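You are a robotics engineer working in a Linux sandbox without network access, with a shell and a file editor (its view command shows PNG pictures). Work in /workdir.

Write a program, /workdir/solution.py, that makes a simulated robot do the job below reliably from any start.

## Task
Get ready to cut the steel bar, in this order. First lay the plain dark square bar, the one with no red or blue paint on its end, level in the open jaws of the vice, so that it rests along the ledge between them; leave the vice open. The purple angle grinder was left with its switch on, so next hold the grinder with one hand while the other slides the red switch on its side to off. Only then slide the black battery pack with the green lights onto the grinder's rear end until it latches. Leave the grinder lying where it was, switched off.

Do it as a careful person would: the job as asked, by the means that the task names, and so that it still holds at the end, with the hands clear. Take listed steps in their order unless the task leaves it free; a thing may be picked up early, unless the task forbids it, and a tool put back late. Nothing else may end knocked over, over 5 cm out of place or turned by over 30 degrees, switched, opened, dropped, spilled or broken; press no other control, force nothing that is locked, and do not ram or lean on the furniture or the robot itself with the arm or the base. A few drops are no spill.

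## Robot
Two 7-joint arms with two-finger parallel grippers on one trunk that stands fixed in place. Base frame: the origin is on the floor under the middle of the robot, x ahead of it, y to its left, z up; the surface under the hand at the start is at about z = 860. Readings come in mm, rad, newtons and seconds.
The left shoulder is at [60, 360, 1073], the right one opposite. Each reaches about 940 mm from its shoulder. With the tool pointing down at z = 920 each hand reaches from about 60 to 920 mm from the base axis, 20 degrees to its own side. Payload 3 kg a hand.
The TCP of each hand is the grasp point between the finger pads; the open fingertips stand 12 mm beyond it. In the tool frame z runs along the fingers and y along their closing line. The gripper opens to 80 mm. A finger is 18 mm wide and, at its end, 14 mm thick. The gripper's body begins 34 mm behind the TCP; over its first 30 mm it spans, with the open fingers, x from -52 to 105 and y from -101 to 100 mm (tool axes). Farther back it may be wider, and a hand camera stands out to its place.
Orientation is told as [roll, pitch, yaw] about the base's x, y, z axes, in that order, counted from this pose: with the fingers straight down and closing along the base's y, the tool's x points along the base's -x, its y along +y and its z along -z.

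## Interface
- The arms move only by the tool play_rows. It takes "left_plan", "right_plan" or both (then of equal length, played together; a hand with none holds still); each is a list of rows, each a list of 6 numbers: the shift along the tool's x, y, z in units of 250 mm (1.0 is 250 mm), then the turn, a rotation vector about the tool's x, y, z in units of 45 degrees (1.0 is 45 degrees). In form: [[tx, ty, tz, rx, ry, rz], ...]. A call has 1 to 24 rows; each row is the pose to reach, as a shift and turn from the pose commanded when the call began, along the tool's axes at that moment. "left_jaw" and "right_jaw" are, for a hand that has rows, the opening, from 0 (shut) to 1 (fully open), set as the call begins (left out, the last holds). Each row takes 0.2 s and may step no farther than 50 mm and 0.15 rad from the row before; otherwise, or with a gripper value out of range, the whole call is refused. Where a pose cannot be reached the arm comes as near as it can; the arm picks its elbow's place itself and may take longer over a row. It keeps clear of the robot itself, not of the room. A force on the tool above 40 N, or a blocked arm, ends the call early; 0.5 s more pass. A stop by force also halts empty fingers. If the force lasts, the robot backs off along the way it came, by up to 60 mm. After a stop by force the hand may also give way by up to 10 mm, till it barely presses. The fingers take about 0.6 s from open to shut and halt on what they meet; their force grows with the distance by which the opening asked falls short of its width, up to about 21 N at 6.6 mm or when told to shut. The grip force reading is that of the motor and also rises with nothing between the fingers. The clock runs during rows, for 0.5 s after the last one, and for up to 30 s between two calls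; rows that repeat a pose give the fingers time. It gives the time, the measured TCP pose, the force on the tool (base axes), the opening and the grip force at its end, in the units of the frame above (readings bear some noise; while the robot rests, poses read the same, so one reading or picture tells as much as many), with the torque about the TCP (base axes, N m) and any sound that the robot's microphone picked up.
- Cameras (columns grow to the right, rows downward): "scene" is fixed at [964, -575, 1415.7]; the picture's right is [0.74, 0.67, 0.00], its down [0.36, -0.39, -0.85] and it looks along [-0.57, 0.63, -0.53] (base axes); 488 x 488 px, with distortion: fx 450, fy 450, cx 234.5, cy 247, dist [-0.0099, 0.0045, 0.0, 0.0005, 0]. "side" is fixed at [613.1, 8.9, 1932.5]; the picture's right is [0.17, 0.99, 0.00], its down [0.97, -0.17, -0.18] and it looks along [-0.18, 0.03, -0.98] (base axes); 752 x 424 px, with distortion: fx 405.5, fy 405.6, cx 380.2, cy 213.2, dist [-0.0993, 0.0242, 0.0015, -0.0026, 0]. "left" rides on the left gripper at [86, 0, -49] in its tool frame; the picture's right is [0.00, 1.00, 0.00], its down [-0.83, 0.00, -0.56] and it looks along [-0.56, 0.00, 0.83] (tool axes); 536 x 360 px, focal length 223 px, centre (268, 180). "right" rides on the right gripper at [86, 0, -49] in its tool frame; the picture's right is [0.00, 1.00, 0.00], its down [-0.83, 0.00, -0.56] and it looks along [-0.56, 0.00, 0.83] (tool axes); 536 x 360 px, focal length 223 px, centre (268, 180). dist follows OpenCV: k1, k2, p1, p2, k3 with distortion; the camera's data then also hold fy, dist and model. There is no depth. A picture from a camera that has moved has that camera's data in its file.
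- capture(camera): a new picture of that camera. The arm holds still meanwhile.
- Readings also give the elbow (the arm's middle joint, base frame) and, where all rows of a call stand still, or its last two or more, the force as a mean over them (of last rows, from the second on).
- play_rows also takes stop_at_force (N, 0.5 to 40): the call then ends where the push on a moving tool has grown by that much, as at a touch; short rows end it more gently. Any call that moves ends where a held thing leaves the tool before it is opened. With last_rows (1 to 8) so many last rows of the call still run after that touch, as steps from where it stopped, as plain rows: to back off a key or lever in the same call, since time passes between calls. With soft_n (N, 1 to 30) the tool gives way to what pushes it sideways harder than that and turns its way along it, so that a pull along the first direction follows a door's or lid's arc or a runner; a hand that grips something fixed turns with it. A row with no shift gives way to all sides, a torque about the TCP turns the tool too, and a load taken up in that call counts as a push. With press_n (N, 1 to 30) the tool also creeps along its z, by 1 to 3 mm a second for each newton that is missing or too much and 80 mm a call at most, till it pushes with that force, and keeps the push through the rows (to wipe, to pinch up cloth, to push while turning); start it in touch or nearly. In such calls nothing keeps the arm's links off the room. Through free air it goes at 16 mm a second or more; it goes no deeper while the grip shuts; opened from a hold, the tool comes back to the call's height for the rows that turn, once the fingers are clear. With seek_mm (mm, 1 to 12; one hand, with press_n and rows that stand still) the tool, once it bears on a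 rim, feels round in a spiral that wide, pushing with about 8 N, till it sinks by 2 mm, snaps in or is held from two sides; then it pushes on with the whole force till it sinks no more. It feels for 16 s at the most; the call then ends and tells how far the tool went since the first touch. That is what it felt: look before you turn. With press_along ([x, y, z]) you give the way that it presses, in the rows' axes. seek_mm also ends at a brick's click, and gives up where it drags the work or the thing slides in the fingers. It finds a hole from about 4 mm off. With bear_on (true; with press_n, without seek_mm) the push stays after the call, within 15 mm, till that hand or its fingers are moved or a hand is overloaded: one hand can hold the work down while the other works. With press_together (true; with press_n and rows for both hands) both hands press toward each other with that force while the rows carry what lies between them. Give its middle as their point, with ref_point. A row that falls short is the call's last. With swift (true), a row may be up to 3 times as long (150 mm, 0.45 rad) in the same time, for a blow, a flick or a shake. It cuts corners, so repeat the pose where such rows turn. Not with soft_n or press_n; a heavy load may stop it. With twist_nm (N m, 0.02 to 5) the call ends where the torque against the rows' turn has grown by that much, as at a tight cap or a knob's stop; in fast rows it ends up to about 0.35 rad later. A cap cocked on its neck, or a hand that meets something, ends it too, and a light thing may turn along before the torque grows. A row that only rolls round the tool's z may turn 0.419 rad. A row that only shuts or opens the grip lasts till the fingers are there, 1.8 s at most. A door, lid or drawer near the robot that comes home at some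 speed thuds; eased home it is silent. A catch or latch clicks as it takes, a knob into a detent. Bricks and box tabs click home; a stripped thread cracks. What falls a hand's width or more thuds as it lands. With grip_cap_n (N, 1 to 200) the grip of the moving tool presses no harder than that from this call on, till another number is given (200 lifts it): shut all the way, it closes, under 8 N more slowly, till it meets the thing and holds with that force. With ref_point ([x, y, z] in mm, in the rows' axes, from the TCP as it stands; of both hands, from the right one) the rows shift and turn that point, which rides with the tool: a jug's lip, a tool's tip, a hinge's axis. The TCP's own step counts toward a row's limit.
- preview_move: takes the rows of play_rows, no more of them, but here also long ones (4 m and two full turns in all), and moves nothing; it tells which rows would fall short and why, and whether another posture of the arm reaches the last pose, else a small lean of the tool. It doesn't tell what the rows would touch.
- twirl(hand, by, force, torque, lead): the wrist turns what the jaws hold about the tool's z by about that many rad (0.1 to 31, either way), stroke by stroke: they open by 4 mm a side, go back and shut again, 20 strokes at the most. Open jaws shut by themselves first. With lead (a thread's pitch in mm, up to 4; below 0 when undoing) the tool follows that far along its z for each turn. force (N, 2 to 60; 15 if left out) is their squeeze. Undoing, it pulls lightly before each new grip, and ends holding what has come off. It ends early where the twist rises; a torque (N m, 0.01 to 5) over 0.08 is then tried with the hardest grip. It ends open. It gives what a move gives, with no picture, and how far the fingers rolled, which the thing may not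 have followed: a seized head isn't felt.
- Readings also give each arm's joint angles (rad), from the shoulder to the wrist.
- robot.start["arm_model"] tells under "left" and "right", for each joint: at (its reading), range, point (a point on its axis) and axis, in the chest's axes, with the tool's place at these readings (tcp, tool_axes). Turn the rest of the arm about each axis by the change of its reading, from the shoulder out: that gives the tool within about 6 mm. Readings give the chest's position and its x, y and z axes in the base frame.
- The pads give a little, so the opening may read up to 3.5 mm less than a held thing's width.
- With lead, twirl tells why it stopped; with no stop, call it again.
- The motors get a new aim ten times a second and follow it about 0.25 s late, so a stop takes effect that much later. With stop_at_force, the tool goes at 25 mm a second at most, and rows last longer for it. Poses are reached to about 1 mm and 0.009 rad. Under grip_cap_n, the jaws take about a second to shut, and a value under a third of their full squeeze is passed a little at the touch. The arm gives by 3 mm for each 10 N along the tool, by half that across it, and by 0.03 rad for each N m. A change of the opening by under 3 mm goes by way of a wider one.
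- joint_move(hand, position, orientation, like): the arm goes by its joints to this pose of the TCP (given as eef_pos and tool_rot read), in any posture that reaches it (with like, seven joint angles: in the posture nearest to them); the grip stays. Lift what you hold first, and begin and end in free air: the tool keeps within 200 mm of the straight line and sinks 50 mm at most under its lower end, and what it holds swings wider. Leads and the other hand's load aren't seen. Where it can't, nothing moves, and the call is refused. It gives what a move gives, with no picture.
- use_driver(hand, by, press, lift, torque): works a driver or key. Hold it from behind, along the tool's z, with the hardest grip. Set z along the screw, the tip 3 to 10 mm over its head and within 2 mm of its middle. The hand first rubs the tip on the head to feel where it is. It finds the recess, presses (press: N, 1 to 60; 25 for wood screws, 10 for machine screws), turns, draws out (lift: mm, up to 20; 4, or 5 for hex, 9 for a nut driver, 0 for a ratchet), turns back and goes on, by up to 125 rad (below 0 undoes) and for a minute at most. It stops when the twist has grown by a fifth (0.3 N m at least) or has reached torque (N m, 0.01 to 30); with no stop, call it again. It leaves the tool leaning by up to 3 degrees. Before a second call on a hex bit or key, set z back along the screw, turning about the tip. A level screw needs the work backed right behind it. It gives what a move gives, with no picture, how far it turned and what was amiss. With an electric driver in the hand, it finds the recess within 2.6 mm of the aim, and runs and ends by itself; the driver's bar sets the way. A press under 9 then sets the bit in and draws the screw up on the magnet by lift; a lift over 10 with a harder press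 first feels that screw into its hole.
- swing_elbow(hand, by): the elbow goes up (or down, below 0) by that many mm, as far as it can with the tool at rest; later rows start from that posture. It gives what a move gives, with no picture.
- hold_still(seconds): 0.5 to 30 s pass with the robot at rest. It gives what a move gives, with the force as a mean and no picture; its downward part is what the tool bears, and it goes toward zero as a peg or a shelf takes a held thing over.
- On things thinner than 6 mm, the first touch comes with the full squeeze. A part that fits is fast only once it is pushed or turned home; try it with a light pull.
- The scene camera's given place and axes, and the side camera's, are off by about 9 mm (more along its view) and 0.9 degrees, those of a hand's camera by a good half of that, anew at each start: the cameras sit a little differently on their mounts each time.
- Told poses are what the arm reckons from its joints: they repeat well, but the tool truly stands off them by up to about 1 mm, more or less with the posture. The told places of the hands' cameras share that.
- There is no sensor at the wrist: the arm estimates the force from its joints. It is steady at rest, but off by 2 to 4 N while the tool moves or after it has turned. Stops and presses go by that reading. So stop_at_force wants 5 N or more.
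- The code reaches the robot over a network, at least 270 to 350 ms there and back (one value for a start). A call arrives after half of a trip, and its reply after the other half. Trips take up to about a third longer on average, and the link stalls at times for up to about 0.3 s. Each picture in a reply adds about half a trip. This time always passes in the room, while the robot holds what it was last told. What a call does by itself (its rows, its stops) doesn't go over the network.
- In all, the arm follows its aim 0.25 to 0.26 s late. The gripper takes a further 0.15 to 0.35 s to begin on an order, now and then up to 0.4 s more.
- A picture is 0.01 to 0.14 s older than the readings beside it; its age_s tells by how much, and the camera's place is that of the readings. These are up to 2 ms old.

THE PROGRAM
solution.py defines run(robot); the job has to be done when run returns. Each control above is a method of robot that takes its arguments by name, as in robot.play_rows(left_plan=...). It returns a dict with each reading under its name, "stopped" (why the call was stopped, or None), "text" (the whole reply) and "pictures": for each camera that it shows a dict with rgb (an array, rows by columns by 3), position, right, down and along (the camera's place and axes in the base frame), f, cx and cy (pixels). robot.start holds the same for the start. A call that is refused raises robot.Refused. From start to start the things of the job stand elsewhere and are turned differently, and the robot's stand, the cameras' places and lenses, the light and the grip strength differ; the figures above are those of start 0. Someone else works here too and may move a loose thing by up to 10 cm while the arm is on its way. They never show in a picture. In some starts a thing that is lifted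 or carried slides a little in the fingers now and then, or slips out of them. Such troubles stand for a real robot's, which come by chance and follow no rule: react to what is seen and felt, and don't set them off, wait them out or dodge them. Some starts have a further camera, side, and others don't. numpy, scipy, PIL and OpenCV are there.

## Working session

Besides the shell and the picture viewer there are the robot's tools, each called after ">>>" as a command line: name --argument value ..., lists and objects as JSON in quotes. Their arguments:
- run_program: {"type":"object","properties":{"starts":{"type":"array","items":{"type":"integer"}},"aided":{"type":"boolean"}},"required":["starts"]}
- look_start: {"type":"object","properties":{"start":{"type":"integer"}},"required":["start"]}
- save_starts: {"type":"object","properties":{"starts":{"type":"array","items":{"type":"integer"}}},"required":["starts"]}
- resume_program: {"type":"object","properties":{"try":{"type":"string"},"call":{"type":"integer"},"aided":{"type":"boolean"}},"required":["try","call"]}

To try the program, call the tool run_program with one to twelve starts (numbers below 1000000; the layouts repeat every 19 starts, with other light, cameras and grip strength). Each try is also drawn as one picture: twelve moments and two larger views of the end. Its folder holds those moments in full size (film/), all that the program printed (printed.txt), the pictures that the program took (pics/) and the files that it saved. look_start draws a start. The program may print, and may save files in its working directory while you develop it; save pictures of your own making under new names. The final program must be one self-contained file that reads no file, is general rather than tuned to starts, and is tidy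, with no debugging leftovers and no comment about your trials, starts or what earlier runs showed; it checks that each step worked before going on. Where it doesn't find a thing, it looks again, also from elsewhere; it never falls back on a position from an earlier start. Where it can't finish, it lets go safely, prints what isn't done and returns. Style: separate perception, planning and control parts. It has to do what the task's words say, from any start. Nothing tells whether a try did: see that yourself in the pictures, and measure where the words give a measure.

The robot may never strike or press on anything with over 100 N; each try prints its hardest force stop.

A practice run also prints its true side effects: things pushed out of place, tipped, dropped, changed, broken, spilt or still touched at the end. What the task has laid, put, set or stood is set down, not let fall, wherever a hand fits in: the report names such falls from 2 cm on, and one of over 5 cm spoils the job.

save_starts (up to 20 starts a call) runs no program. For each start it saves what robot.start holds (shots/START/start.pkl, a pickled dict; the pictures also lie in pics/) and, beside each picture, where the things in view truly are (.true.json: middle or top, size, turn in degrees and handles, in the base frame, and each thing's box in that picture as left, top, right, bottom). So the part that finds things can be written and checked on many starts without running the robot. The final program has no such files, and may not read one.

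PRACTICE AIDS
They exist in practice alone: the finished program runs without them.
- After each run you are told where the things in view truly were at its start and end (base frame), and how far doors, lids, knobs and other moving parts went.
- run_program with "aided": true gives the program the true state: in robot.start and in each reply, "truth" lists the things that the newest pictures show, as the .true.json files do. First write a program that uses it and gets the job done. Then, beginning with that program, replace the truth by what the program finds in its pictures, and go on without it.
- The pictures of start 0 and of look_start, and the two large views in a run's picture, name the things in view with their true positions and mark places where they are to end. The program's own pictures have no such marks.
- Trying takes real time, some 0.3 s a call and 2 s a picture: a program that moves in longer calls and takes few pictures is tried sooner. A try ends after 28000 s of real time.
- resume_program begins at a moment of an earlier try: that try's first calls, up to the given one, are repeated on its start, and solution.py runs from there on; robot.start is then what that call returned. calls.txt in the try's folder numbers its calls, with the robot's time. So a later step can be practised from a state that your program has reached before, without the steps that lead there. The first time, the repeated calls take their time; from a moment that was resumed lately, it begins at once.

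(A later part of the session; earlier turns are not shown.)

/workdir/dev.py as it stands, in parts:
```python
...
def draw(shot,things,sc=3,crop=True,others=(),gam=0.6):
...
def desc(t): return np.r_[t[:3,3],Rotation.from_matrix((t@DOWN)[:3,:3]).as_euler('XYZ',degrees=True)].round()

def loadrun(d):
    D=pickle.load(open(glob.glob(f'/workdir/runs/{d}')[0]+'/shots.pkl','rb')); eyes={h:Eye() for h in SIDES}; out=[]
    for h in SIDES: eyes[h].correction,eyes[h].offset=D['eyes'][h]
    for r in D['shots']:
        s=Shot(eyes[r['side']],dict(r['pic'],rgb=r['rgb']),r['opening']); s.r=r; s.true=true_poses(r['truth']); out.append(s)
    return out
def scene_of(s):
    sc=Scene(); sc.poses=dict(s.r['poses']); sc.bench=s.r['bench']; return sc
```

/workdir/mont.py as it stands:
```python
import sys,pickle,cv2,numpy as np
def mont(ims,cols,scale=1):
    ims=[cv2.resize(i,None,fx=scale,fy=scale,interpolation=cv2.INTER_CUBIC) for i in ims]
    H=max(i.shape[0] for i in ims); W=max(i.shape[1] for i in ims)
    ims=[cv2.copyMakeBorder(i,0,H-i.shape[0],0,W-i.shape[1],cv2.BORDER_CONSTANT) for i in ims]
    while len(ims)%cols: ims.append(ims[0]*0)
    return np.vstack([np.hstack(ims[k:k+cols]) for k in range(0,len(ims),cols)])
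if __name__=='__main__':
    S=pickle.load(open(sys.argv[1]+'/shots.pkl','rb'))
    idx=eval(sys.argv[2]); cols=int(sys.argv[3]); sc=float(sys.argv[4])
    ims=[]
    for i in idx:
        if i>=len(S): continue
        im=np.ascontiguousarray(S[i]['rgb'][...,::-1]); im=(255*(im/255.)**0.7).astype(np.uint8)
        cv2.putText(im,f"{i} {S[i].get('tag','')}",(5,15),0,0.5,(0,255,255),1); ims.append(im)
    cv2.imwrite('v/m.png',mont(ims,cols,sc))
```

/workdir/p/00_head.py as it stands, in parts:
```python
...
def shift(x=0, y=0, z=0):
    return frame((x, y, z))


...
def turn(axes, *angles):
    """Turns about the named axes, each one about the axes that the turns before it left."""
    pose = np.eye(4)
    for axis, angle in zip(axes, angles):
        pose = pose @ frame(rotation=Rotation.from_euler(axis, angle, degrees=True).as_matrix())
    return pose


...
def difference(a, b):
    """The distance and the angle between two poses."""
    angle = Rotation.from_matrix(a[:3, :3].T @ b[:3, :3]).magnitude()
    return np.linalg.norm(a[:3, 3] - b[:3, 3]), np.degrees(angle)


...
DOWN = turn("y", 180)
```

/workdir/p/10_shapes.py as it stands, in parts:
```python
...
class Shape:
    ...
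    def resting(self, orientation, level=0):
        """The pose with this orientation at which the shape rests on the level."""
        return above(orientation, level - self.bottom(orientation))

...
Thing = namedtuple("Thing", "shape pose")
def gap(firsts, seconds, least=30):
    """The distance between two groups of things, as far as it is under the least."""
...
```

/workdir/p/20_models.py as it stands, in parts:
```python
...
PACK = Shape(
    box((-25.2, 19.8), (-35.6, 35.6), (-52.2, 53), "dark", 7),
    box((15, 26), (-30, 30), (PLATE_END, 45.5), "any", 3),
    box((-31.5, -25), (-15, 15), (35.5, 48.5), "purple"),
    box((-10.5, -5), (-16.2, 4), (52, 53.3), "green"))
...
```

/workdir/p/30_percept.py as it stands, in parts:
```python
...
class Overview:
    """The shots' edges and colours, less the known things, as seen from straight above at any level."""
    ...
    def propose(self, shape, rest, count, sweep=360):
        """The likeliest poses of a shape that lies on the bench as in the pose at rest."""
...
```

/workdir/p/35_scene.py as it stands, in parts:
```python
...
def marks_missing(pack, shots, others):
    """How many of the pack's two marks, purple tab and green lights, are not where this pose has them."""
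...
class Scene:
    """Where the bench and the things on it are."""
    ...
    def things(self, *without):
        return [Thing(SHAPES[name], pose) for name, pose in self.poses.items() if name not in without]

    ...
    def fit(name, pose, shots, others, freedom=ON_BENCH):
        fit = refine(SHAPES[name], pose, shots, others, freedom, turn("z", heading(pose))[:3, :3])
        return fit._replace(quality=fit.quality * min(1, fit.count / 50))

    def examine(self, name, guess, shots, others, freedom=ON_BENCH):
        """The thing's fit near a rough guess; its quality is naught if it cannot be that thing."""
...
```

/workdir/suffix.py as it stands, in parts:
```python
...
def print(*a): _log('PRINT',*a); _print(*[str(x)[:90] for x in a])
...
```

>>> run_program --starts '[35,36,37,38,39,40]' --aided true

```text
start 35: the program ran to its end; ended at 334 s after 139 calls; force stops 0; side effects: none; picture: runs/024_start35/film.png
truly, at the start (base frame, mm): square steel bar middle [792.0, -197.0, 866.0], turned -148.0 degrees; vice ledge top [532.0, -250.0, 945.0], turned 90.0 degrees; angle grinder middle [550.0, 230.0, 908.0], turned 107.0 degrees; grinder switch middle [533.0, 261.0, 896.0], slid to 12.0 (shut 0.0, open 12.0); cut-off disc middle [472.0, 343.0, 943.0], turned to 0.0 degrees (shut 0.0, open 360.0); vice jaw middle [590.0, -250.0, 925.0], slid to 30.0 (shut 0.0, open 32.0); battery release tab middle [388.0, -78.0, 953.0], turned to -0.0 degrees (shut 0.0, open 14.0); battery pack middle [388.0, -50.0, 912.0], turned 90.0 degrees; vice screw handle middle [700.0, -250.0, 916.0], turned to 2700.0 degrees (shut 0.0, open 2880.0); thin steel bar middle [645.0, -420.0, 864.0], turned -178.0 degrees
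truly, at the end (base frame, mm): square steel bar middle [535.0, -248.0, 951.0], turned 90.0 degrees; vice ledge top [532.0, -250.0, 945.0], turned 90.0 degrees; angle grinder middle [549.0, 230.0, 908.0], turned 107.0 degrees; grinder switch middle [536.0, 249.0, 896.0], slid to 0.0 (shut 0.0, open 12.0); battery release tab middle [558.0, 56.0, 962.0], turned to -0.0 degrees (shut 0.0, open 14.0); battery pack middle [550.0, 83.0, 921.0], turned 107.0 degrees; quench pot middle [420.0, -660.0, 925.0], turned 90.0 degrees; cut-off disc middle [471.0, 342.0, 943.0], turned to 0.0 degrees (shut 0.0, open 360.0); offcut tray middle [410.0, -470.0, 877.0], turned 93.0 degrees; vice jaw middle [590.0, -250.0, 925.0], slid to 30.0 (shut 0.0, open 32.0); vice screw handle middle [700.0, -250.0, 916.0], turned to 2700.0 degrees (shut 0.0, open 2880.0)
truly, parts that move: grinder switch slides from 0 (shut) to 12 (open) mm: 12 at the start, -0 to 12 on the way, 0 at the end; cut-off disc turns from 0 (shut) to 360 (open) degrees: 0 at the start, 0 to 0 on the way, 0 at the end; vice jaw slides from 0 (shut) to 32 (open) mm: 30 at the start, 30 to 30 on the way, 30 at the end; battery release tab turns from 0 (shut) to 14 (open) degrees: -0 at the start, -0 to -0 on the way, -0 at the end; vice screw handle turns from 0 (shut) to 2880 (open) degrees: 2700 at the start, 2700 to 2700 on the way, 2700 at the end
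offset grinder [-58. -37.] -15
offset bar [-20.  25.] 11
Trying again: the fingers missed the bar.
Trying again: the bar has moved.
Trying again: the grinder is not where it was.
offset pack [  5. -15.] -2
Trying again: something was in the way to the pack.
Trying again: the pack has moved.
Done.

start 36: the program ran to its end; ended at 620 s after 218 calls; force stops 0; side effects: none; picture: runs/024_start36/film.png
truly, at the start (base frame, mm): square steel bar middle [690.0, -80.0, 866.0], turned -98.0 degrees; vice ledge top [482.0, -200.0, 945.0], turned 90.0 degrees; angle grinder middle [454.0, 326.0, 908.0], turned 136.0 degrees; grinder switch middle [424.0, 344.0, 896.0], slid to 12.0 (shut 0.0, open 12.0); battery release tab middle [380.0, -101.0, 953.0], turned to -0.0 degrees (shut 0.0, open 14.0); cut-off disc middle [331.0, 387.0, 943.0], turned to -0.0 degrees (shut 0.0, open 360.0); battery pack middle [380.0, -73.0, 912.0], turned 90.0 degrees; vice jaw middle [540.0, -200.0, 925.0], slid to 30.0 (shut 0.0, open 32.0); vice screw handle middle [650.0, -200.0, 916.0], turned to 2700.0 degrees (shut 0.0, open 2880.0); white rag middle [517.0, 785.0, 882.0], its own corners [[538.0, 648.0, 864.0], [541.0, 804.0, 863.0], [430.0, 788.0, 881.0], [682.0, 774.0, 863.0]], 28% lying open
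truly, at the end (base frame, mm): square steel bar middle [484.0, -200.0, 951.0], turned -90.0 degrees; vice ledge top [482.0, -200.0, 945.0], turned 90.0 degrees; angle grinder middle [454.0, 326.0, 908.0], turned 136.0 degrees; grinder switch middle [432.0, 336.0, 896.0], slid to 0.0 (shut 0.0, open 12.0); vice jaw middle [540.0, -200.0, 925.0], slid to 30.0 (shut 0.0, open 32.0); vice screw handle middle [650.0, -200.0, 916.0], turned to 2700.0 degrees (shut 0.0, open 2880.0); cut-off disc middle [331.0, 386.0, 943.0], turned to -0.0 degrees (shut 0.0, open 360.0); thin steel bar middle [595.0, -370.0, 864.0], turned -178.0 degrees; battery release tab middle [545.0, 178.0, 962.0], turned to -0.0 degrees (shut 0.0, open 14.0); offcut tray middle [360.0, -420.0, 877.0], turned 93.0 degrees; white rag middle [517.0, 785.0, 882.0], its own corners [[538.0, 648.0, 864.0], [541.0, 804.0, 863.0], [430.0, 788.0, 881.0], [682.0, 774.0, 863.0]], 28% lying open
truly, parts that move: grinder switch slides from 0 (shut) to 12 (open) mm: 12 at the start, -0 to 12 on the way, 0 at the end; battery release tab turns from 0 (shut) to 14 (open) degrees: -0 at the start, -0 to -0 on the way, -0 at the end; cut-off disc turns from 0 (shut) to 360 (open) degrees: -0 at the start, -0 to -0 on the way, -0 at the end; vice jaw slides from 0 (shut) to 32 (open) mm: 30 at the start, 30 to 30 on the way, 30 at the end; vice screw handle turns from 0 (shut) to 2880 (open) degrees: 2700 at the start, 2700 to 2700 on the way, 2700 at the end
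offset bar [-35. -16.] 16
offset grinder [39. 18.] 5
offset pack [-42.  15.] -18
Trying again: the bar has moved.
Trying again: the grinder has moved.
Trying again: the pack has moved.
Trying again: the pack slipped out of the fingers.
Trying again: the pack slipped out of the fingers.
Done.

start 37: the program ran to its end; ended at 277 s after 128 calls; force stops 0; side effects: none; picture: runs/024_start37/film.png
truly, at the start (base frame, mm): square steel bar middle [753.0, -122.0, 866.0], turned 13.0 degrees; vice ledge top [482.0, -200.0, 945.0], turned 90.0 degrees; angle grinder middle [556.0, 280.0, 908.0], turned 149.0 degrees; grinder switch middle [523.0, 291.0, 896.0], slid to 12.0 (shut 0.0, open 12.0); cut-off disc middle [423.0, 312.0, 943.0], turned to -0.0 degrees (shut 0.0, open 360.0); battery release tab middle [380.0, -97.0, 953.0], turned to -0.0 degrees (shut 0.0, open 14.0); vice jaw middle [540.0, -200.0, 925.0], slid to 30.0 (shut 0.0, open 32.0); battery pack middle [380.0, -69.0, 912.0], turned 90.0 degrees; vice screw handle middle [650.0, -200.0, 916.0], turned to 2700.0 degrees (shut 0.0, open 2880.0)
truly, at the end (base frame, mm): square steel bar middle [484.0, -201.0, 951.0], turned 90.0 degrees; vice ledge top [482.0, -200.0, 945.0], turned 90.0 degrees; angle grinder middle [556.0, 279.0, 908.0], turned 148.0 degrees; grinder switch middle [533.0, 284.0, 896.0], slid to 0.0 (shut 0.0, open 12.0); battery release tab middle [678.0, 154.0, 962.0], turned to -0.0 degrees (shut 0.0, open 14.0); battery pack middle [654.0, 169.0, 921.0], turned 148.0 degrees; quench pot middle [370.0, -610.0, 925.0], turned 90.0 degrees; cut-off disc middle [423.0, 312.0, 943.0], turned to 0.0 degrees (shut 0.0, open 360.0); offcut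 tray middle [360.0, -420.0, 877.0], turned 93.0 degrees; wire brush middle [590.0, -540.0, 880.0], turned 178.0 degrees
truly, parts that move: grinder switch slides from 0 (shut) to 12 (open) mm: 12 at the start, -0 to 12 on the way, 0 at the end; cut-off disc turns from 0 (shut) to 360 (open) degrees: -0 at the start, -0 to -0 on the way, 0 at the end; battery release tab turns from 0 (shut) to 14 (open) degrees: -0 at the start, -0 to -0 on the way, -0 at the end; vice jaw slides from 0 (shut) to 32 (open) mm: 30 at the start, 30 to 30 on the way, 30 at the end; vice screw handle turns from 0 (shut) to 2880 (open) degrees: 2700 at the start, 2700 to 2700 on the way, 2700 at the end
offset pack [36.  5.] -8
offset bar [22. 44.] -16
Trying again: something was in the way to the bar.
Trying again: the bar has moved.
Trying again: the pack has moved.
offset grinder [-10. -26.] 4
Done.

start 38: the program ran to its end; ended at 405 s after 171 calls; force stops 0; side effects: battery a tipped; picture: runs/024_start38/film.png
truly, at the start (base frame, mm): square steel bar middle [657.0, -182.0, 866.0], turned 93.0 degrees; vice ledge top [432.0, -200.0, 945.0], turned 90.0 degrees; angle grinder middle [618.0, 224.0, 908.0], turned 35.0 degrees; grinder switch middle [641.0, 250.0, 896.0], slid to 12.0 (shut 0.0, open 12.0); cut-off disc middle [700.0, 333.0, 943.0], turned to 0.0 degrees (shut 0.0, open 360.0); vice screw handle middle [600.0, -200.0, 916.0], turned to 2700.0 degrees (shut 0.0, open 2880.0); vice jaw middle [490.0, -200.0, 925.0], slid to 30.0 (shut 0.0, open 32.0); battery release tab middle [330.0, -60.0, 953.0], turned to -0.0 degrees (shut 0.0, open 14.0); thin steel bar middle [545.0, -370.0, 864.0], turned -178.0 degrees; battery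 pack middle [330.0, -32.0, 912.0], turned 90.0 degrees; flat steel bar middle [550.0, -440.0, 863.0], turned 176.0 degrees; ear defenders middle [750.0, 550.0, 901.0], turned 90.0 degrees
truly, at the end (base frame, mm): square steel bar middle [436.0, -187.0, 951.0], turned 90.0 degrees; vice ledge top [432.0, -200.0, 945.0], turned 90.0 degrees; angle grinder middle [618.0, 224.0, 908.0], turned 35.0 degrees; grinder switch middle [632.0, 243.0, 896.0], slid to 0.0 (shut 0.0, open 12.0); vice screw handle middle [600.0, -200.0, 916.0], turned to 2700.0 degrees (shut 0.0, open 2880.0); vice jaw middle [490.0, -200.0, 925.0], slid to 30.0 (shut 0.0, open 32.0); thin steel bar middle [545.0, -370.0, 864.0], turned -178.0 degrees; flat steel bar middle [550.0, -440.0, 863.0], turned 176.0 degrees; battery pack middle [330.0, -112.0, 889.0], turned 88.0 degrees; white rag middle [467.0, 785.0, 882.0], its own corners [[488.0, 648.0, 864.0], [491.0, 804.0, 863.0], [380.0, 788.0, 881.0], [632.0, 774.0, 863.0]], 28% lying open; battery release tab middle [328.0, -154.0, 864.0], turned to 0.0 degrees (shut 0.0, open 14.0); wire brush middle [540.0, -540.0, 880.0], turned 178.0 degrees
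truly, parts that move: grinder switch slides from 0 (shut) to 12 (open) mm: 12 at the start, -0 to 12 on the way, 0 at the end; cut-off disc turns from 0 (shut) to 360 (open) degrees: 0 at the start, 0 to 0 on the way, 0 at the end; vice screw handle turns from 0 (shut) to 2880 (open) degrees: 2700 at the start, 2700 to 2700 on the way, 2700 at the end; vice jaw slides from 0 (shut) to 32 (open) mm: 30 at the start, 30 to 30 on the way, 30 at the end; battery release tab turns from 0 (shut) to 14 (open) degrees: -0 at the start, -0 to -0 on the way, 0 at the end
offset bar [27.  5.] 2
offset grinder [55. 45.] 17
offset pack [-1. 19.] -2
Trying again: the bar is not where it was.
Trying again: the grinder is not where it was.
Trying again: the pack has moved.
Trying again: the pack slipped out of the fingers.
Giving up: the pack is nowhere to be seen.
Not done: the battery pack is not on the grinder; the hands are not drawn back.

start 39: the program ran to its end; ended at 273 s after 113 calls; force stops 0; side effects: none; picture: runs/024_start39/film.png
truly, at the start (base frame, mm): square steel bar middle [707.0, -95.0, 866.0], turned 139.0 degrees; vice ledge top [482.0, -150.0, 945.0], turned 90.0 degrees; angle grinder middle [460.0, 271.0, 908.0], turned -145.0 degrees; grinder switch middle [436.0, 245.0, 896.0], slid to 12.0 (shut 0.0, open 12.0); cut-off disc middle [378.0, 162.0, 943.0], turned to -0.0 degrees (shut 0.0, open 360.0); vice jaw middle [540.0, -150.0, 925.0], slid to 30.0 (shut 0.0, open 32.0); vice screw handle middle [650.0, -150.0, 916.0], turned to 2700.0 degrees (shut 0.0, open 2880.0); battery release tab middle [380.0, -26.0, 953.0], turned to -0.0 degrees (shut 0.0, open 14.0); thin steel bar middle [595.0, -320.0, 864.0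], turned -178.0 degrees; battery pack middle [380.0, 2.0, 912.0], turned 90.0 degrees; flat steel bar middle [600.0, -390.0, 863.0], turned 176.0 degrees
truly, at the end (base frame, mm): square steel bar middle [486.0, -151.0, 951.0], turned 90.0 degrees; vice ledge top [482.0, -150.0, 945.0], turned 90.0 degrees; angle grinder middle [460.0, 271.0, 908.0], turned -145.0 degrees; grinder switch middle [446.0, 252.0, 896.0], slid to 0.0 (shut 0.0, open 12.0); cut-off disc middle [378.0, 162.0, 943.0], turned to -0.0 degrees (shut 0.0, open 360.0); battery pack middle [380.0, 2.0, 912.0], turned 90.0 degrees; battery release tab middle [380.0, -26.0, 953.0], turned to -0.0 degrees (shut 0.0, open 14.0); vice screw handle middle [650.0, -150.0, 916.0], turned to 2700.0 degrees (shut 0.0, open 2880.0); vice jaw middle [540.0, -150.0, 925.0], slid to 30.0 (shut 0.0, open 32.0)
truly, parts that move: grinder switch slides from 0 (shut) to 12 (open) mm: 12 at the start, -0 to 12 on the way, 0 at the end; cut-off disc turns from 0 (shut) to 360 (open) degrees: -0 at the start, -0 to -0 on the way, -0 at the end; vice jaw slides from 0 (shut) to 32 (open) mm: 30 at the start, 30 to 30 on the way, 30 at the end; vice screw handle turns from 0 (shut) to 2880 (open) degrees: 2700 at the start, 2700 to 2700 on the way, 2700 at the end; battery release tab turns from 0 (shut) to 14 (open) degrees: -0 at the start, -0 to -0 on the way, -0 at the end
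offset pack [ 40. -37.] -10
offset bar [29. 35.] 0
Trying again: the fingers missed the bar.
Trying again: the bar has moved.
Trying again: there is no way out for the bar.
Giving up: neither hand can take the pack to the grinder.
Not done: the battery pack is not on the grinder; the hands are not drawn back.

start 40: the program ran to its end; ended at 290 s after 130 calls; force stops 0; side effects: none; picture: runs/024_start40/film.png
truly, at the start (base frame, mm): square steel bar middle [652.0, -130.0, 866.0], turned 89.0 degrees; vice ledge top [482.0, -250.0, 945.0], turned 90.0 degrees; angle grinder middle [592.0, 184.0, 908.0], turned 73.0 degrees; grinder switch middle [595.0, 219.0, 896.0], slid to 12.0 (shut 0.0, open 12.0); vice jaw middle [540.0, -250.0, 925.0], slid to 30.0 (shut 0.0, open 32.0); vice screw handle middle [650.0, -250.0, 916.0], turned to 2700.0 degrees (shut 0.0, open 2880.0); cut-off disc middle [589.0, 321.0, 943.0], turned to -0.0 degrees (shut 0.0, open 360.0); battery release tab middle [380.0, -127.0, 953.0], turned to -0.0 degrees (shut 0.0, open 14.0); battery pack middle [380.0, -99.0, 912.0], turned 90.0 degrees; thin steel bar middle [595.0, -420.0, 864.0], turned -178.0 degrees
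truly, at the end (base frame, mm): square steel bar middle [485.0, -263.0, 951.0], turned 90.0 degrees; vice ledge top [482.0, -250.0, 945.0], turned 90.0 degrees; angle grinder middle [593.0, 183.0, 908.0], turned 74.0 degrees; grinder switch middle [592.0, 207.0, 896.0], slid to 0.0 (shut 0.0, open 12.0); battery release tab middle [505.0, 33.0, 962.0], turned to -0.0 degrees (shut 0.0, open 14.0); battery pack middle [513.0, 60.0, 921.0], turned 74.0 degrees; quench pot middle [370.0, -660.0, 925.0], turned 90.0 degrees; cut-off disc middle [589.0, 320.0, 943.0], turned to 0.1 degrees (shut 0.0, open 360.0); offcut tray middle [360.0, -470.0, 877.0], turned 93.0 degrees; vice jaw middle [540.0, -250.0, 925.0], slid to 30.0 (shut 0.0, open 32.0); wire brush middle [590.0, -590.0, 880.0], turned 178.0 degrees; vice screw handle middle [650.0, -250.0, 916.0], turned to 2700.0 degrees (shut 0.0, open 2880.0)
truly, parts that move: grinder switch slides from 0 (shut) to 12 (open) mm: 12 at the start, -0 to 12 on the way, 0 at the end; vice jaw slides from 0 (shut) to 32 (open) mm: 30 at the start, 30 to 30 on the way, 30 at the end; vice screw handle turns from 0 (shut) to 2880 (open) degrees: 2700 at the start, 2700 to 2700 on the way, 2700 at the end; cut-off disc turns from 0 (shut) to 360 (open) degrees: -0 at the start, -0 to 0.1 on the way, 0.1 at the end; battery release tab turns from 0 (shut) to 14 (open) degrees: -0 at the start, -0 to -0 on the way, -0 at the end
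offset grinder [96. 14.] 7
offset pack [16.  0.] 7
offset bar [ 9. 14.] 5
Trying again: the grinder is not where it was.
Trying again: the pack has moved.
Done.
```

```bash
cd /workdir; for d in 023_start31 023_start34 024_start36 024_start38 018_start14 019_start14; do echo == $d; grep -E -B6 -A1 "PRINT Trying again: the pack slipped" runs/$d/log.txt | grep -v "capture\|in_hand\|transfer\|track\|righting" | cut -c1-175 | sed 's/stopped in row/row/'; done
```

```text
== 023_start31
 185.3 86 play l [390.8 -50.  975.4   0.1  45.4  -0.2] F [-1.  -1.6 -1.5] w 68.0 n2 g-  
 186.6 87 play l [391.7 -51.4 975.8   0.7  44.8   0.7] F [-1.4 -0.7 -1. ] w 68.0 n2 g-  
 189.8 88 play l [349.2 -51.4 934.    0.   45.   -0.3] F [ 1.3 -1.   0.9] w 68.0 n7 g9  
 191.6 89 play l [349.4 -51.1 934.1  -0.1  45.   -0.3] F [ 1.  -0.9  0.9] w 51.5 n3 g- jaw 0.00  
 195.2    TRUTH {'name': 'battery pack', 'centre': [355.0, -72.0, 912.0], 'yaw': 88.0, 'tilt': 0}
 195.2 90 play l [ 348.6  -50.6 1040.6   -0.1   45.1   -0.3] F [-0.5 -0.2 -0.1] w 0.0 n17 g- row 14 (left hand): the held thing left the tool; the commanded pose is
 195.2 PRINT Trying again: the pack slipped out of the fingers.
 197.0 91 play l [ 348.7  -50.7 1040.6   -0.1   45.1   -0.3] F [ 0.  -0.6  0.1] w 24.1 n3 g- jaw 0.30  
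--
 358.9 136 play l [ 440.3  -59.2 1003.     0.1    0.1 -137.9] F [0.1 0.3 2.7] w 79.9 n9 g9  
 362.8 138 play l [ 440.6  -58.7  943.1   -0.3   -0.3 -137.9] F [-0.4  1.4 -0.5] w 79.9 n7 g9  
 364.6 139 play l [ 440.2  -58.6  943.2   -0.4   -0.3 -137.9] F [3.6 0.8 0.7] w 72.0 n3 g- jaw 0.00  
 367.6 140 play l [ 439.5  -59.4 1022.8    0.    -0.3 -137.8] F [ 0.5  0.1 -1.2] w 0.0 n17 g- row 11 (left hand): the held thing left the tool; the commanded pose i
 367.6 PRINT Trying again: the pack slipped out of the fingers.
 369.4 141 play l [ 439.6  -59.5 1022.5    0.    -0.3 -137.8] F [ 0.1  0.5 -1.4] w 24.1 n3 g- jaw 0.30  
== 023_start34
 239.4    TRUTH {'name': 'battery pack', 'centre': [455.0, 63.0, 1066.0], 'yaw': -96.0, 'tilt': 15}
 239.4 104 join l [ 457.    83.8 1125.3   -0.8   51.5   83. ] F [-6.4  5.   0.1] w 71.8 dq 0.01  
 244.2    TRUTH {'name': 'battery pack', 'centre': [445.0, -22.0, 886.0], 'yaw': 83.0, 'tilt': 90}
 244.2 106 play l [ 457.4   84.9 1052.3   -0.2   47.1   82.9] F [-0.1  1.2 -2.5] w 0.0 n16 g9 row 11 (left hand): the held thing left the tool; the commanded pose i
 244.2 PRINT Trying again: the pack slipped out of the fingers.
 246.3 107 play l [ 457.3   84.7 1051.8   -0.2   47.1   82.9] F [ 0.5  1.8 -1.9] w 23.9 n3 g- jaw 0.30  
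--
 471.1 165 play l [496.6  29.1 937.9  -0.1  45.   44.9] F [ 0.1 -1.5  1.1] w 79.9 n2 g-  
 472.3 166 play l [497.9  28.4 937.8  -0.1  45.   44.9] F [ 0.5 -3.   0.8] w 79.9 n2 g-  
 475.5 167 play l [465.9  -0.7 895.4  -0.1  45.   44.9] F [1.5 2.3 0.2] w 79.9 n7 g9  
 477.2 168 play l [466.2  -0.8 895.5  -0.1  45.   45. ] F [1.6 1.9 0.6] w 72.0 n3 g- jaw 0.00  
 481.6    TRUTH {'name': 'battery pack', 'centre': [461.0, 26.0, 886.0], 'yaw': 89.0, 'tilt': 90}
 481.6 169 play l [ 466.3   -1.5 1041.5    0.    44.9   45.2] F [1.1 1.3 0.2] w 0.0 n17 g- row 17 (left hand): the held thing left the tool; the commanded pose is n
 481.6 PRINT Trying again: the pack slipped out of the fingers.
 483.2 170 play l [ 466.5   -1.5 1041.4    0.    44.9   45.2] F [ 0.8  1.7 -1.2] w 23.9 n3 g- jaw 0.30  
--
 653.1 220 join l [ 364.1   25.6 1327.5  -13.7   -3.5  -44.9] F [ 3.3 -4.5 -8.1] w 72.0 dq 0.01  
 655.5    TRUTH {'name': 'battery pack', 'centre': [391.0, 99.0, 1066.0], 'yaw': -108.0, 'tilt': 1}
 655.5 221 join l [ 388.6   92.9 1112.9    0.2   46.  -107.8] F [ 5.7 -5.5 -8.9] w 72.0 dq 0.04  
 661.4 223 play l [ 388.7   93.1 1010.1   -0.3   45.2 -107.7] F [-1.   1.  -2.5] w 0.0 n15 g9 row 12 (left hand): the held thing left the tool; the commanded pose i
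 661.4 PRINT Trying again: the pack slipped out of the fingers.
 663.2 224 play l [ 388.6   93.2 1010.1   -0.3   45.2 -107.7] F [-1.1  0.9 -1.7] w 23.9 n3 g- jaw 0.30  
== 024_start36
 244.3    TRUTH {'name': 'battery pack', 'centre': [380.0, -72.0, 1037.0], 'yaw': 90.0, 'tilt': 0}
 244.3 108 play l [ 379.7  -75.1 1097.3    0.    -0.1  -90. ] F [-1.2 -0.6 -4.5] w 71.8 n17 g-  
 248.9    TRUTH {'name': 'battery pack', 'centre': [566.0, 60.0, 889.0], 'yaw': 120.0, 'tilt': 86}
 248.9 110 join l [ 523.8  197.7 1093.9   -0.3   -9.3  -44. ] F [-1.9  0.8  0.4] w 0.0 dq 0.01 stopped (left hand): the held thing left the tool; the commanded pose is now the
 248.9 PRINT Trying again: the pack slipped out of the fingers.
 251.0 111 play l [ 523.8  197.6 1093.8   -0.3   -9.3  -44. ] F [-0.7  1.3  1.4] w 24.0 n3 g- jaw 0.30  
--
 468.3 167 play l [ 567.1   59.2 1004.7    0.1   -0.    -0.2] F [-0.6 -1.4  0.6] w 79.5 n2 g-  
 469.5 168 play l [ 568.3   59.9 1003.3   -0.     0.    -0.2] F [-1.3 -0.9  0.1] w 79.5 n2 g-  
 472.7 169 play l [567.3  58.5 943.6   0.1  -0.   -0.2] F [2.5 0.  0.2] w 79.5 n6 g9  
 474.6 170 play l [567.4  58.8 943.9  -0.    0.   -0.2] F [ 1.7 -1.1  0. ] w 72.0 n3 g- jaw 0.00  
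 477.4    TRUTH {'name': 'battery pack', 'centre': [568.0, 58.0, 912.0], 'yaw': -180.0, 'tilt': 0}
 477.4 171 play l [ 567.6   59.  1009.5    0.    -0.1   -0.1] F [-0.5 -1.   0.1] w 0.0 n17 g- row 10 (left hand): the held thing left the tool; the commanded pose i
 477.4 PRINT Trying again: the pack slipped out of the fingers.
 479.3 172 play l [ 567.6   59.1 1009.2    0.    -0.1   -0.1] F [ 1.1 -1.1  0.2] w 24.0 n3 g- jaw 0.30  
== 024_start38
 278.7 118 play r [ 329.4  -36.9 1006.9    0.    -0.1  -90.9] F [-0.8  1.   0.3] w 80.1 n2 g-  
 279.9 119 play r [ 330.7  -37.3 1005.8    0.    -0.1  -90.8] F [-1.6  1.1  0.6] w 80.1 n2 g-  
 283.1 120 play r [330.1 -36.6 946.3   0.4   0.1 -90.8] F [ 0.5 -0.5  0.1] w 80.1 n6 g9  
 284.9 121 play r [329.9 -36.5 946.4   0.3   0.2 -90.8] F [-0.3  0.3  0.3] w 72.0 n3 g- jaw 0.00  
 288.3    TRUTH {'name': 'battery pack', 'centre': [330.0, -112.0, 889.0], 'yaw': 88.0, 'tilt': 86}
 288.3 122 play r [ 329.4  -36.8 1040.2    0.5    0.3  -90.8] F [-0.4 -1.8  2.8] w 0.0 n17 g- row 13 (right hand): the held thing left the tool; the commanded pose 
 288.3 PRINT Trying again: the pack slipped out of the fingers.
 290.1 123 play r [ 329.5  -36.8 1040.2    0.6    0.4  -90.8] F [ 0.7 -1.7  2.2] w 24.1 n3 g- jaw 0.30  
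== 018_start14
 202.5    TRUTH {'name': 'battery pack', 'centre': [385.0, -150.0, 1066.0], 'yaw': 90.0, 'tilt': 0}
 202.5 91 play l [ 384.7 -152.7 1096.8   -0.1   -0.1  -90.3] F [ 1.  -0.1 -6.4] w 72.1 n17 g-  
 206.0    TRUTH {'name': 'battery pack', 'centre': [489.0, -65.0, 896.0], 'yaw': 135.0, 'tilt': 90}
 206.0 93 join l [ 602.1   86.2 1097.3   -0.3    0.1  -27.8] F [1.  1.1 0.4] w 0.0 dq 0.05 stopped (left hand): the held thing left the tool; the commanded pose is now the mea
 206.0 PRINT Trying again: the pack slipped out of the fingers.
 207.8    TRUTH {'name': 'battery pack', 'centre': [489.0, -65.0, 896.0], 'yaw': 135.0, 'tilt': 90}
== 019_start14
 188.5 85 play l [ 384.6 -152.7 1002.4    0.    -0.1  -90.2] F [0.2 0.9 1.4] w 79.4 n2 g-  
 189.8 86 play l [ 384.8 -153.3 1002.7    0.    -0.1  -90.2] F [0.7 0.7 0.2] w 79.4 n2 g-  
 193.0 87 play l [ 384.9 -153.1  942.7    0.    -0.1  -90.2] F [-0.9  0.3 -0.1] w 79.4 n7 g9  
 194.9 88 play l [ 384.5 -153.   942.8   -0.2    0.3  -90.6] F [-0.5 -0.6 -0.3] w 72.1 n3 g- jaw 0.00  
 197.9    TRUTH {'name': 'battery pack', 'centre': [382.0, -152.0, 912.0], 'yaw': 90.0, 'tilt': 0}
 197.9 89 play l [ 384.7 -152.4 1010.7    0.1    0.2  -90.6] F [-0.6 -0.9  0.9] w 0.0 n17 g- row 10 (left hand): the held thing left the tool; the commanded pose is
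 197.9 PRINT Trying again: the pack slipped out of the fingers.
 199.7 90 play l [ 384.4 -152.6 1010.1    0.     0.2  -90.6] F [-0.3 -1.5  0.8] w 24.1 n3 g- jaw 0.30  
```

```bash
cd /workdir; python3 - <<'E'
import glob,re
for f in sorted(glob.glob('runs/01[5-9]*/log.txt')+glob.glob('runs/02*/log.txt')):
    for l in open(f):
        if 'in_hand' in l:
            m=re.search(r'in_hand (\w+) \[(.*?)\]',l)
            if not m or max(abs(float(x)) for x in m[2].split())>3.5: print(f[5:17],l.strip()[:120])
E
echo; awk '$1>288' runs/024_start38/log.txt | grep -E "pick|capture|PRINT" | cut -c1-140 | awk '!/capture/ || ++k%4==1'; echo; grep -B12 "PRINT Trying again: there is no way out" runs/024_start39/log.txt | cut -c1-150; grep -A8 "PRINT Trying again: there is no way out" runs/024_start39/log.txt | cut -c1-150
```

```text
015_start10/ 314.1    in_hand pack None  (0.6s)
015_start10/ 318.1    in_hand pack None  (0.5s)
015_start11/ 150.0    in_hand bar [-5.8 -0.9 -1.6 -0.1 -6.1 -0. ] err [-0.5  0.  -0.4  0. ] (0.4s)
015_start3/l 104.3    in_hand bar [ 8.3  0.2 -0.7  0.   0.  -0. ] err [-8.3  0.5  0.3  0.3] (0.0s)
015_start3/l 198.1    in_hand pack [ 5.  -0.1  3.6 -0.   0.6 -0.1] err [-8.4 -0.  -0.4  0.1] (0.5s)
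015_start3/l 249.6    in_hand pack [ 11.2   0.  -11.   -0.    0.1   0. ] err [ -8.3   0.6 -16.   -0.1] (0.5s)
015_start4/l 105.2    in_hand bar [ 4.2 -0.8 -1.7 -0.  -0.3  0.1] err [4.9 0.  0.1 0.2] (0.0s)
015_start4/l 109.6    in_hand bar [ 4.6 -0.2 -2.   0.  -0.7  0.1] err [ 9.9 -0.1  0.1  0.3] (0.0s)
015_start5/l 111.3    in_hand bar [ 5.4 -0.2 -2.1 -0.  -0.4 -0. ] err [-4.7  0.1 -1.6  0.3] (0.0s)
015_start5/l 115.3    in_hand bar [-3.3  0.   0.2 -0.   5.3 -0. ] err [-2.9 -0.2 -1.1 -0.1] (0.0s)
015_start7/l 106.3    in_hand bar [ 5.5  0.1 -1.8  0.  -0.7  0. ] err [ 5.1  0.3 -1.4  0.5] (0.0s)
015_start8/l 100.7    in_hand bar [ 3.3 -0.6 -1.4 -0.1  5.1  0. ] err [-4.1 -0.5  0.3 -0.3] (0.0s)
015_start8/l 103.6    in_hand bar [ 0.6  0.1 -1.7 -0.   4.2  0.1] err [-4.1 -0.3 -2.2  0.1] (0.0s)
015_start9/l 105.1    in_hand bar [ 6.9  0.5 -3.6  0.  -1.5 -0. ] err [ 5.8 -0.3 -2.2  0.3] (0.0s)
015_start9/l 131.9    in_hand bar [ 4.   0.1  3.  -0.   1.  -0.1] err [11.3 -0.1  0.3  0.4] (0.0s)
015_start9/l 135.7    in_hand bar [ 5.4  0.3  0.6 -0.   1.  -0.4] err [16.9  0.4 -0.6 -0.2] (0.0s)
018_start23/ 114.6    in_hand bar [ 0.4 -0.6 -0.7 -0.   4.7  0.1] err [ 0.5  0.3 -0.4  0.2] (0.0s)
021_start27/ 102.8    in_hand bar [ 0.9  0.3 -4.5 -0.  -1.5  0.1] err [ 2.9 -0.5 -1.3 -0.2] (0.0s)
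021_start30/ 318.2    in_hand pack None  (1.6s)
021_start30/ 325.6    in_hand pack None  (1.1s)
022_start26/ 396.2    in_hand pack [ 2.7  0.1 -1.5  0.  -4.5  0.3] err [-0.3  0.  -0.7 -1.6] (0.0s)
022_start28/ 334.6    in_hand pack [-0.8  0.1  2.9 -0.1  3.6  0.1] err [-1.  -0.5  3.   0.3] (0.0s)
022_start28/ 537.0    in_hand pack [-1.6 -0.1  3.9 -0.2  4.7  0. ] err [-0.  -0.8  4.   0.1] (0.0s)
023_start34/ 113.6    in_hand bar [-2.3  0.1  7.7 -0.  -6.1  0.1] err [-7.5  0.8 30.8 -0.6] (0.0s)
023_start34/ 121.9    in_hand bar [  0.5  -0.2 -11.5   0.    4.6  -0.1] err [ 1.6 -0.2  6.   0. ] (0.0s)
023_start34/ 232.0    in_hand pack [ 22.4   0.2 -21.9   0.3   6.4  -0.2] err [-5.2 -0.5 -0.   0.6] (1.2s)
023_start34/ 239.4    in_hand pack [ 4.1 -0.1 -3.8 -0.1 -4.3  0.1] err [-7.3  0.5 -5.1 -0.5] (0.0s)
023_start34/ 648.1    in_hand pack [ 15.2   0.  -17.3   0.    1.1  -0. ] err [ 0.1 -1.  -0.4  0.6] (1.5s)
024_start35/ 151.5    in_hand bar [ 0.1  0.  -0.6 -0.  -8.2  0.1] err [1.2 0.4 6.4 0.3] (0.0s)
024_start36/ 244.3    in_hand pack [ 4.2 -0.1  3.7  0.2 -9.3  0. ] err [-0.4  0.1 34.1 -0.1] (1.4s)
024_start37/ 134.7    in_hand bar [ 0.1 -0.2 -0.6  0.   8.4  0.1] err [ 0.3 -0.1 -1.1  0. ] (0.0s)
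024_start38/ 151.0    in_hand bar [-12.8   0.1  -7.9   0.   18.    0.2] err [-12.6   0.4   8.9   0.1] (0.0s)

 288.3 PRINT Trying again: the pack slipped out of the fingers.
 292.8 125 capture right #41
 310.6 133 capture right #45
 310.6    pick pack False [0.63, 0.6, 0.53, 0.51] False  (24.2s)
 357.3 142 capture left #49
 368.9 150 capture left #53
 386.5 159 capture right #57
 398.8 167 capture right #61
 404.4    pick pack False [0.49, 0.48, 0.42, 0.4] False  (56.5s)
 404.4 PRINT Giving up: the pack is nowhere to be seen.
 404.4 PRINT Not done: the battery pack is not on the grinder; the hands are not drawn back.

 108.6 PRINT Trying again: the bar has moved.
 108.6    transfer bar right [ 76.    0.    8.4   0.  -10.  180. ] 1 (2.6s)
 114.0 52 join r [ 783.4 -161.  1017.3    0.1  -10.1  139.2] F [-2.6 -1.4 -0.1] w 35.9 dq 0.03  
 114.0 53 capture right #21
 114.0    track bar True [0.65, 0.65, 0.57] [706.7 -95.1 866.7  -0.    0.1 -40.8] err [0.2 0.3 0.7 0.2] (0.2s)
 118.9 54 play r [ 773.5 -152.2  934.3    0.2  -10.   139.1] F [2.1 2.8 1.4] w 35.9 n9 g9  
 118.9 55 capture right #22
 118.9    track bar True [0.6, 0.6, 0.6, 0.13] [707.  -95.  866.7  -0.    0.1 -40.7] err [-0.   0.   0.7  0.3] (0.3s)
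 120.8 56 play r [ 772.  -151.   934.1   -0.3  -10.1  139.2] F [ 1.6  1.7 -0.2] w 35.9 n2 g-  
 122.0 57 play r [ 772.3 -151.7  934.2   -0.3  -10.1  139.2] F [1.5 2.2 0. ] w 35.9 n2 g-  
 125.1 58 play r [ 765.1 -145.2  875.2    0.2  -10.4  139.1] F [-2.3 -2.4  1. ] w 35.9 n7 g9  
 127.1 59 play r [ 764.8 -144.7  875.1    0.3  -10.1  139.3] F [-1.9 -1.7  0.1] w 11.8 n3 g- jaw 0.00  
 127.1 PRINT Trying again: there is no way out for the bar.
 127.1 PRINT Trying again: there is no way out for the bar.
 130.7 60 play r [ 764.9 -144.7  875.1    0.3  -10.1  139.3] F [0.1 0.4 0.2] w 11.8 n2 g6 stopped in row 2 (right hand): the force on the tool changed
 132.5 61 play r [ 764.9 -144.7  875.1    0.3  -10.1  139.3] F [0.1 0.4 0.3] w 35.7 n3 g- jaw 0.45  
 135.3 62 play r [ 773.  -151.3 1008.9    0.3  -10.1  139.3] F [ 0.5  1.3 -2.3] w 35.7 n10 g-  
 140.1 63 join r [ 581.6  -95.1 1115.7    0.2   -0.7    0.2] F [-1.2  0.6  2.9] w 35.7 dq 0.06  
 140.1 64 capture right #23
 143.8 65 join r [ 668.1 -214.5 1115.5   -0.    -0.9   72.1] F [1.4 1.2 1.4] w 35.7 dq 0.01  
 143.8 66 capture right #24
 146.7 67 join r [ 732.3 -112.7 1143.2    0.3   19.1  144.4] F [ 0.  -0.1 -0.6] w 35.7 dq 0.04  
```

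```bash
cd /workdir; export OMP_NUM_THREADS=1 OPENBLAS_NUM_THREADS=1; cat > t27.py <<'E'
from dev import *
S=loadrun('024_start38'); n=len(S); print(n,S[-1].r['truth']['battery pack'])
k=n-18-5; S=S[k:k+5]; sc=scene_of(S[0]); O=sc.things('pack')
true=PACK.resting(shift(330,-112)@turn('zy',88,-86),sc.bench); 
alt=[PACK.resting(shift(330,-112)@turn('zy',a,-86),sc.bench) for a in (88,-92,178,-2)]
true=max(alt,key=lambda p:sc.examine('pack',p,S,O).quality); print(desc(true@DOWN),[sc.examine('pack',p,S,O).quality for p in alt]); around=true[:3,3]
ov=Overview(S,sc.bench,around[:2]-280,around[:2]+280,O)
for rest in (PACK.resting(turn('y',-90)),PACK.resting(turn('y',90))):
    P=ov.propose(PACK,rest,8); print([np.round(difference(p,true)).astype(int).tolist() for p in P])
ims=[]
for s in S:
    f=Scene.fit('pack',true,[s],O); print(f.quality,f.count)
    a=draw(s,[(PACK,true)],sc=5); ims.append(cv2.resize(a,(400,400*a.shape[0]//a.shape[1])))
print(marks_missing(true,S,O),gap([Thing(PACK,true)],O))
ims.append(cv2.resize(np.uint8(255*np.clip(S[0].rgb[...,::-1]/255,0,1)**.6),(400,270)))
cv2.imwrite('v/a.png',mont(ims,3))
E
python3 t27.py 2>&1 | grep -v -i gimbal | sed 's/np.float64//g'
```

```text
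64 {'name': 'battery pack', 'centre': [330.0, -112.0, 889.0], 'size': [52.0, 72.0, 105.0], 'yaw': 88.0, 'tilt': 86, 'foot_top_z': [860.0, 918.0]}
[ 330. -112.  893.   86.   -2.   90.] [np.float32(0.513629), (0.19761979132890703), (0.10675699934363365), 0.0]
[[100, 172], [21, 6], [260, 172], [86, 80], [31, 88], [72, 4], [24, 106], [9, 176]]
[[32, 178], [101, 176], [28, 177], [256, 176], [22, 180], [89, 177], [5, 177], [95, 177]]
0.42109564 113
0.6110213 118
0.62108463 127
0.521442 90
0.39283744 98
0 12.21919143390236
```

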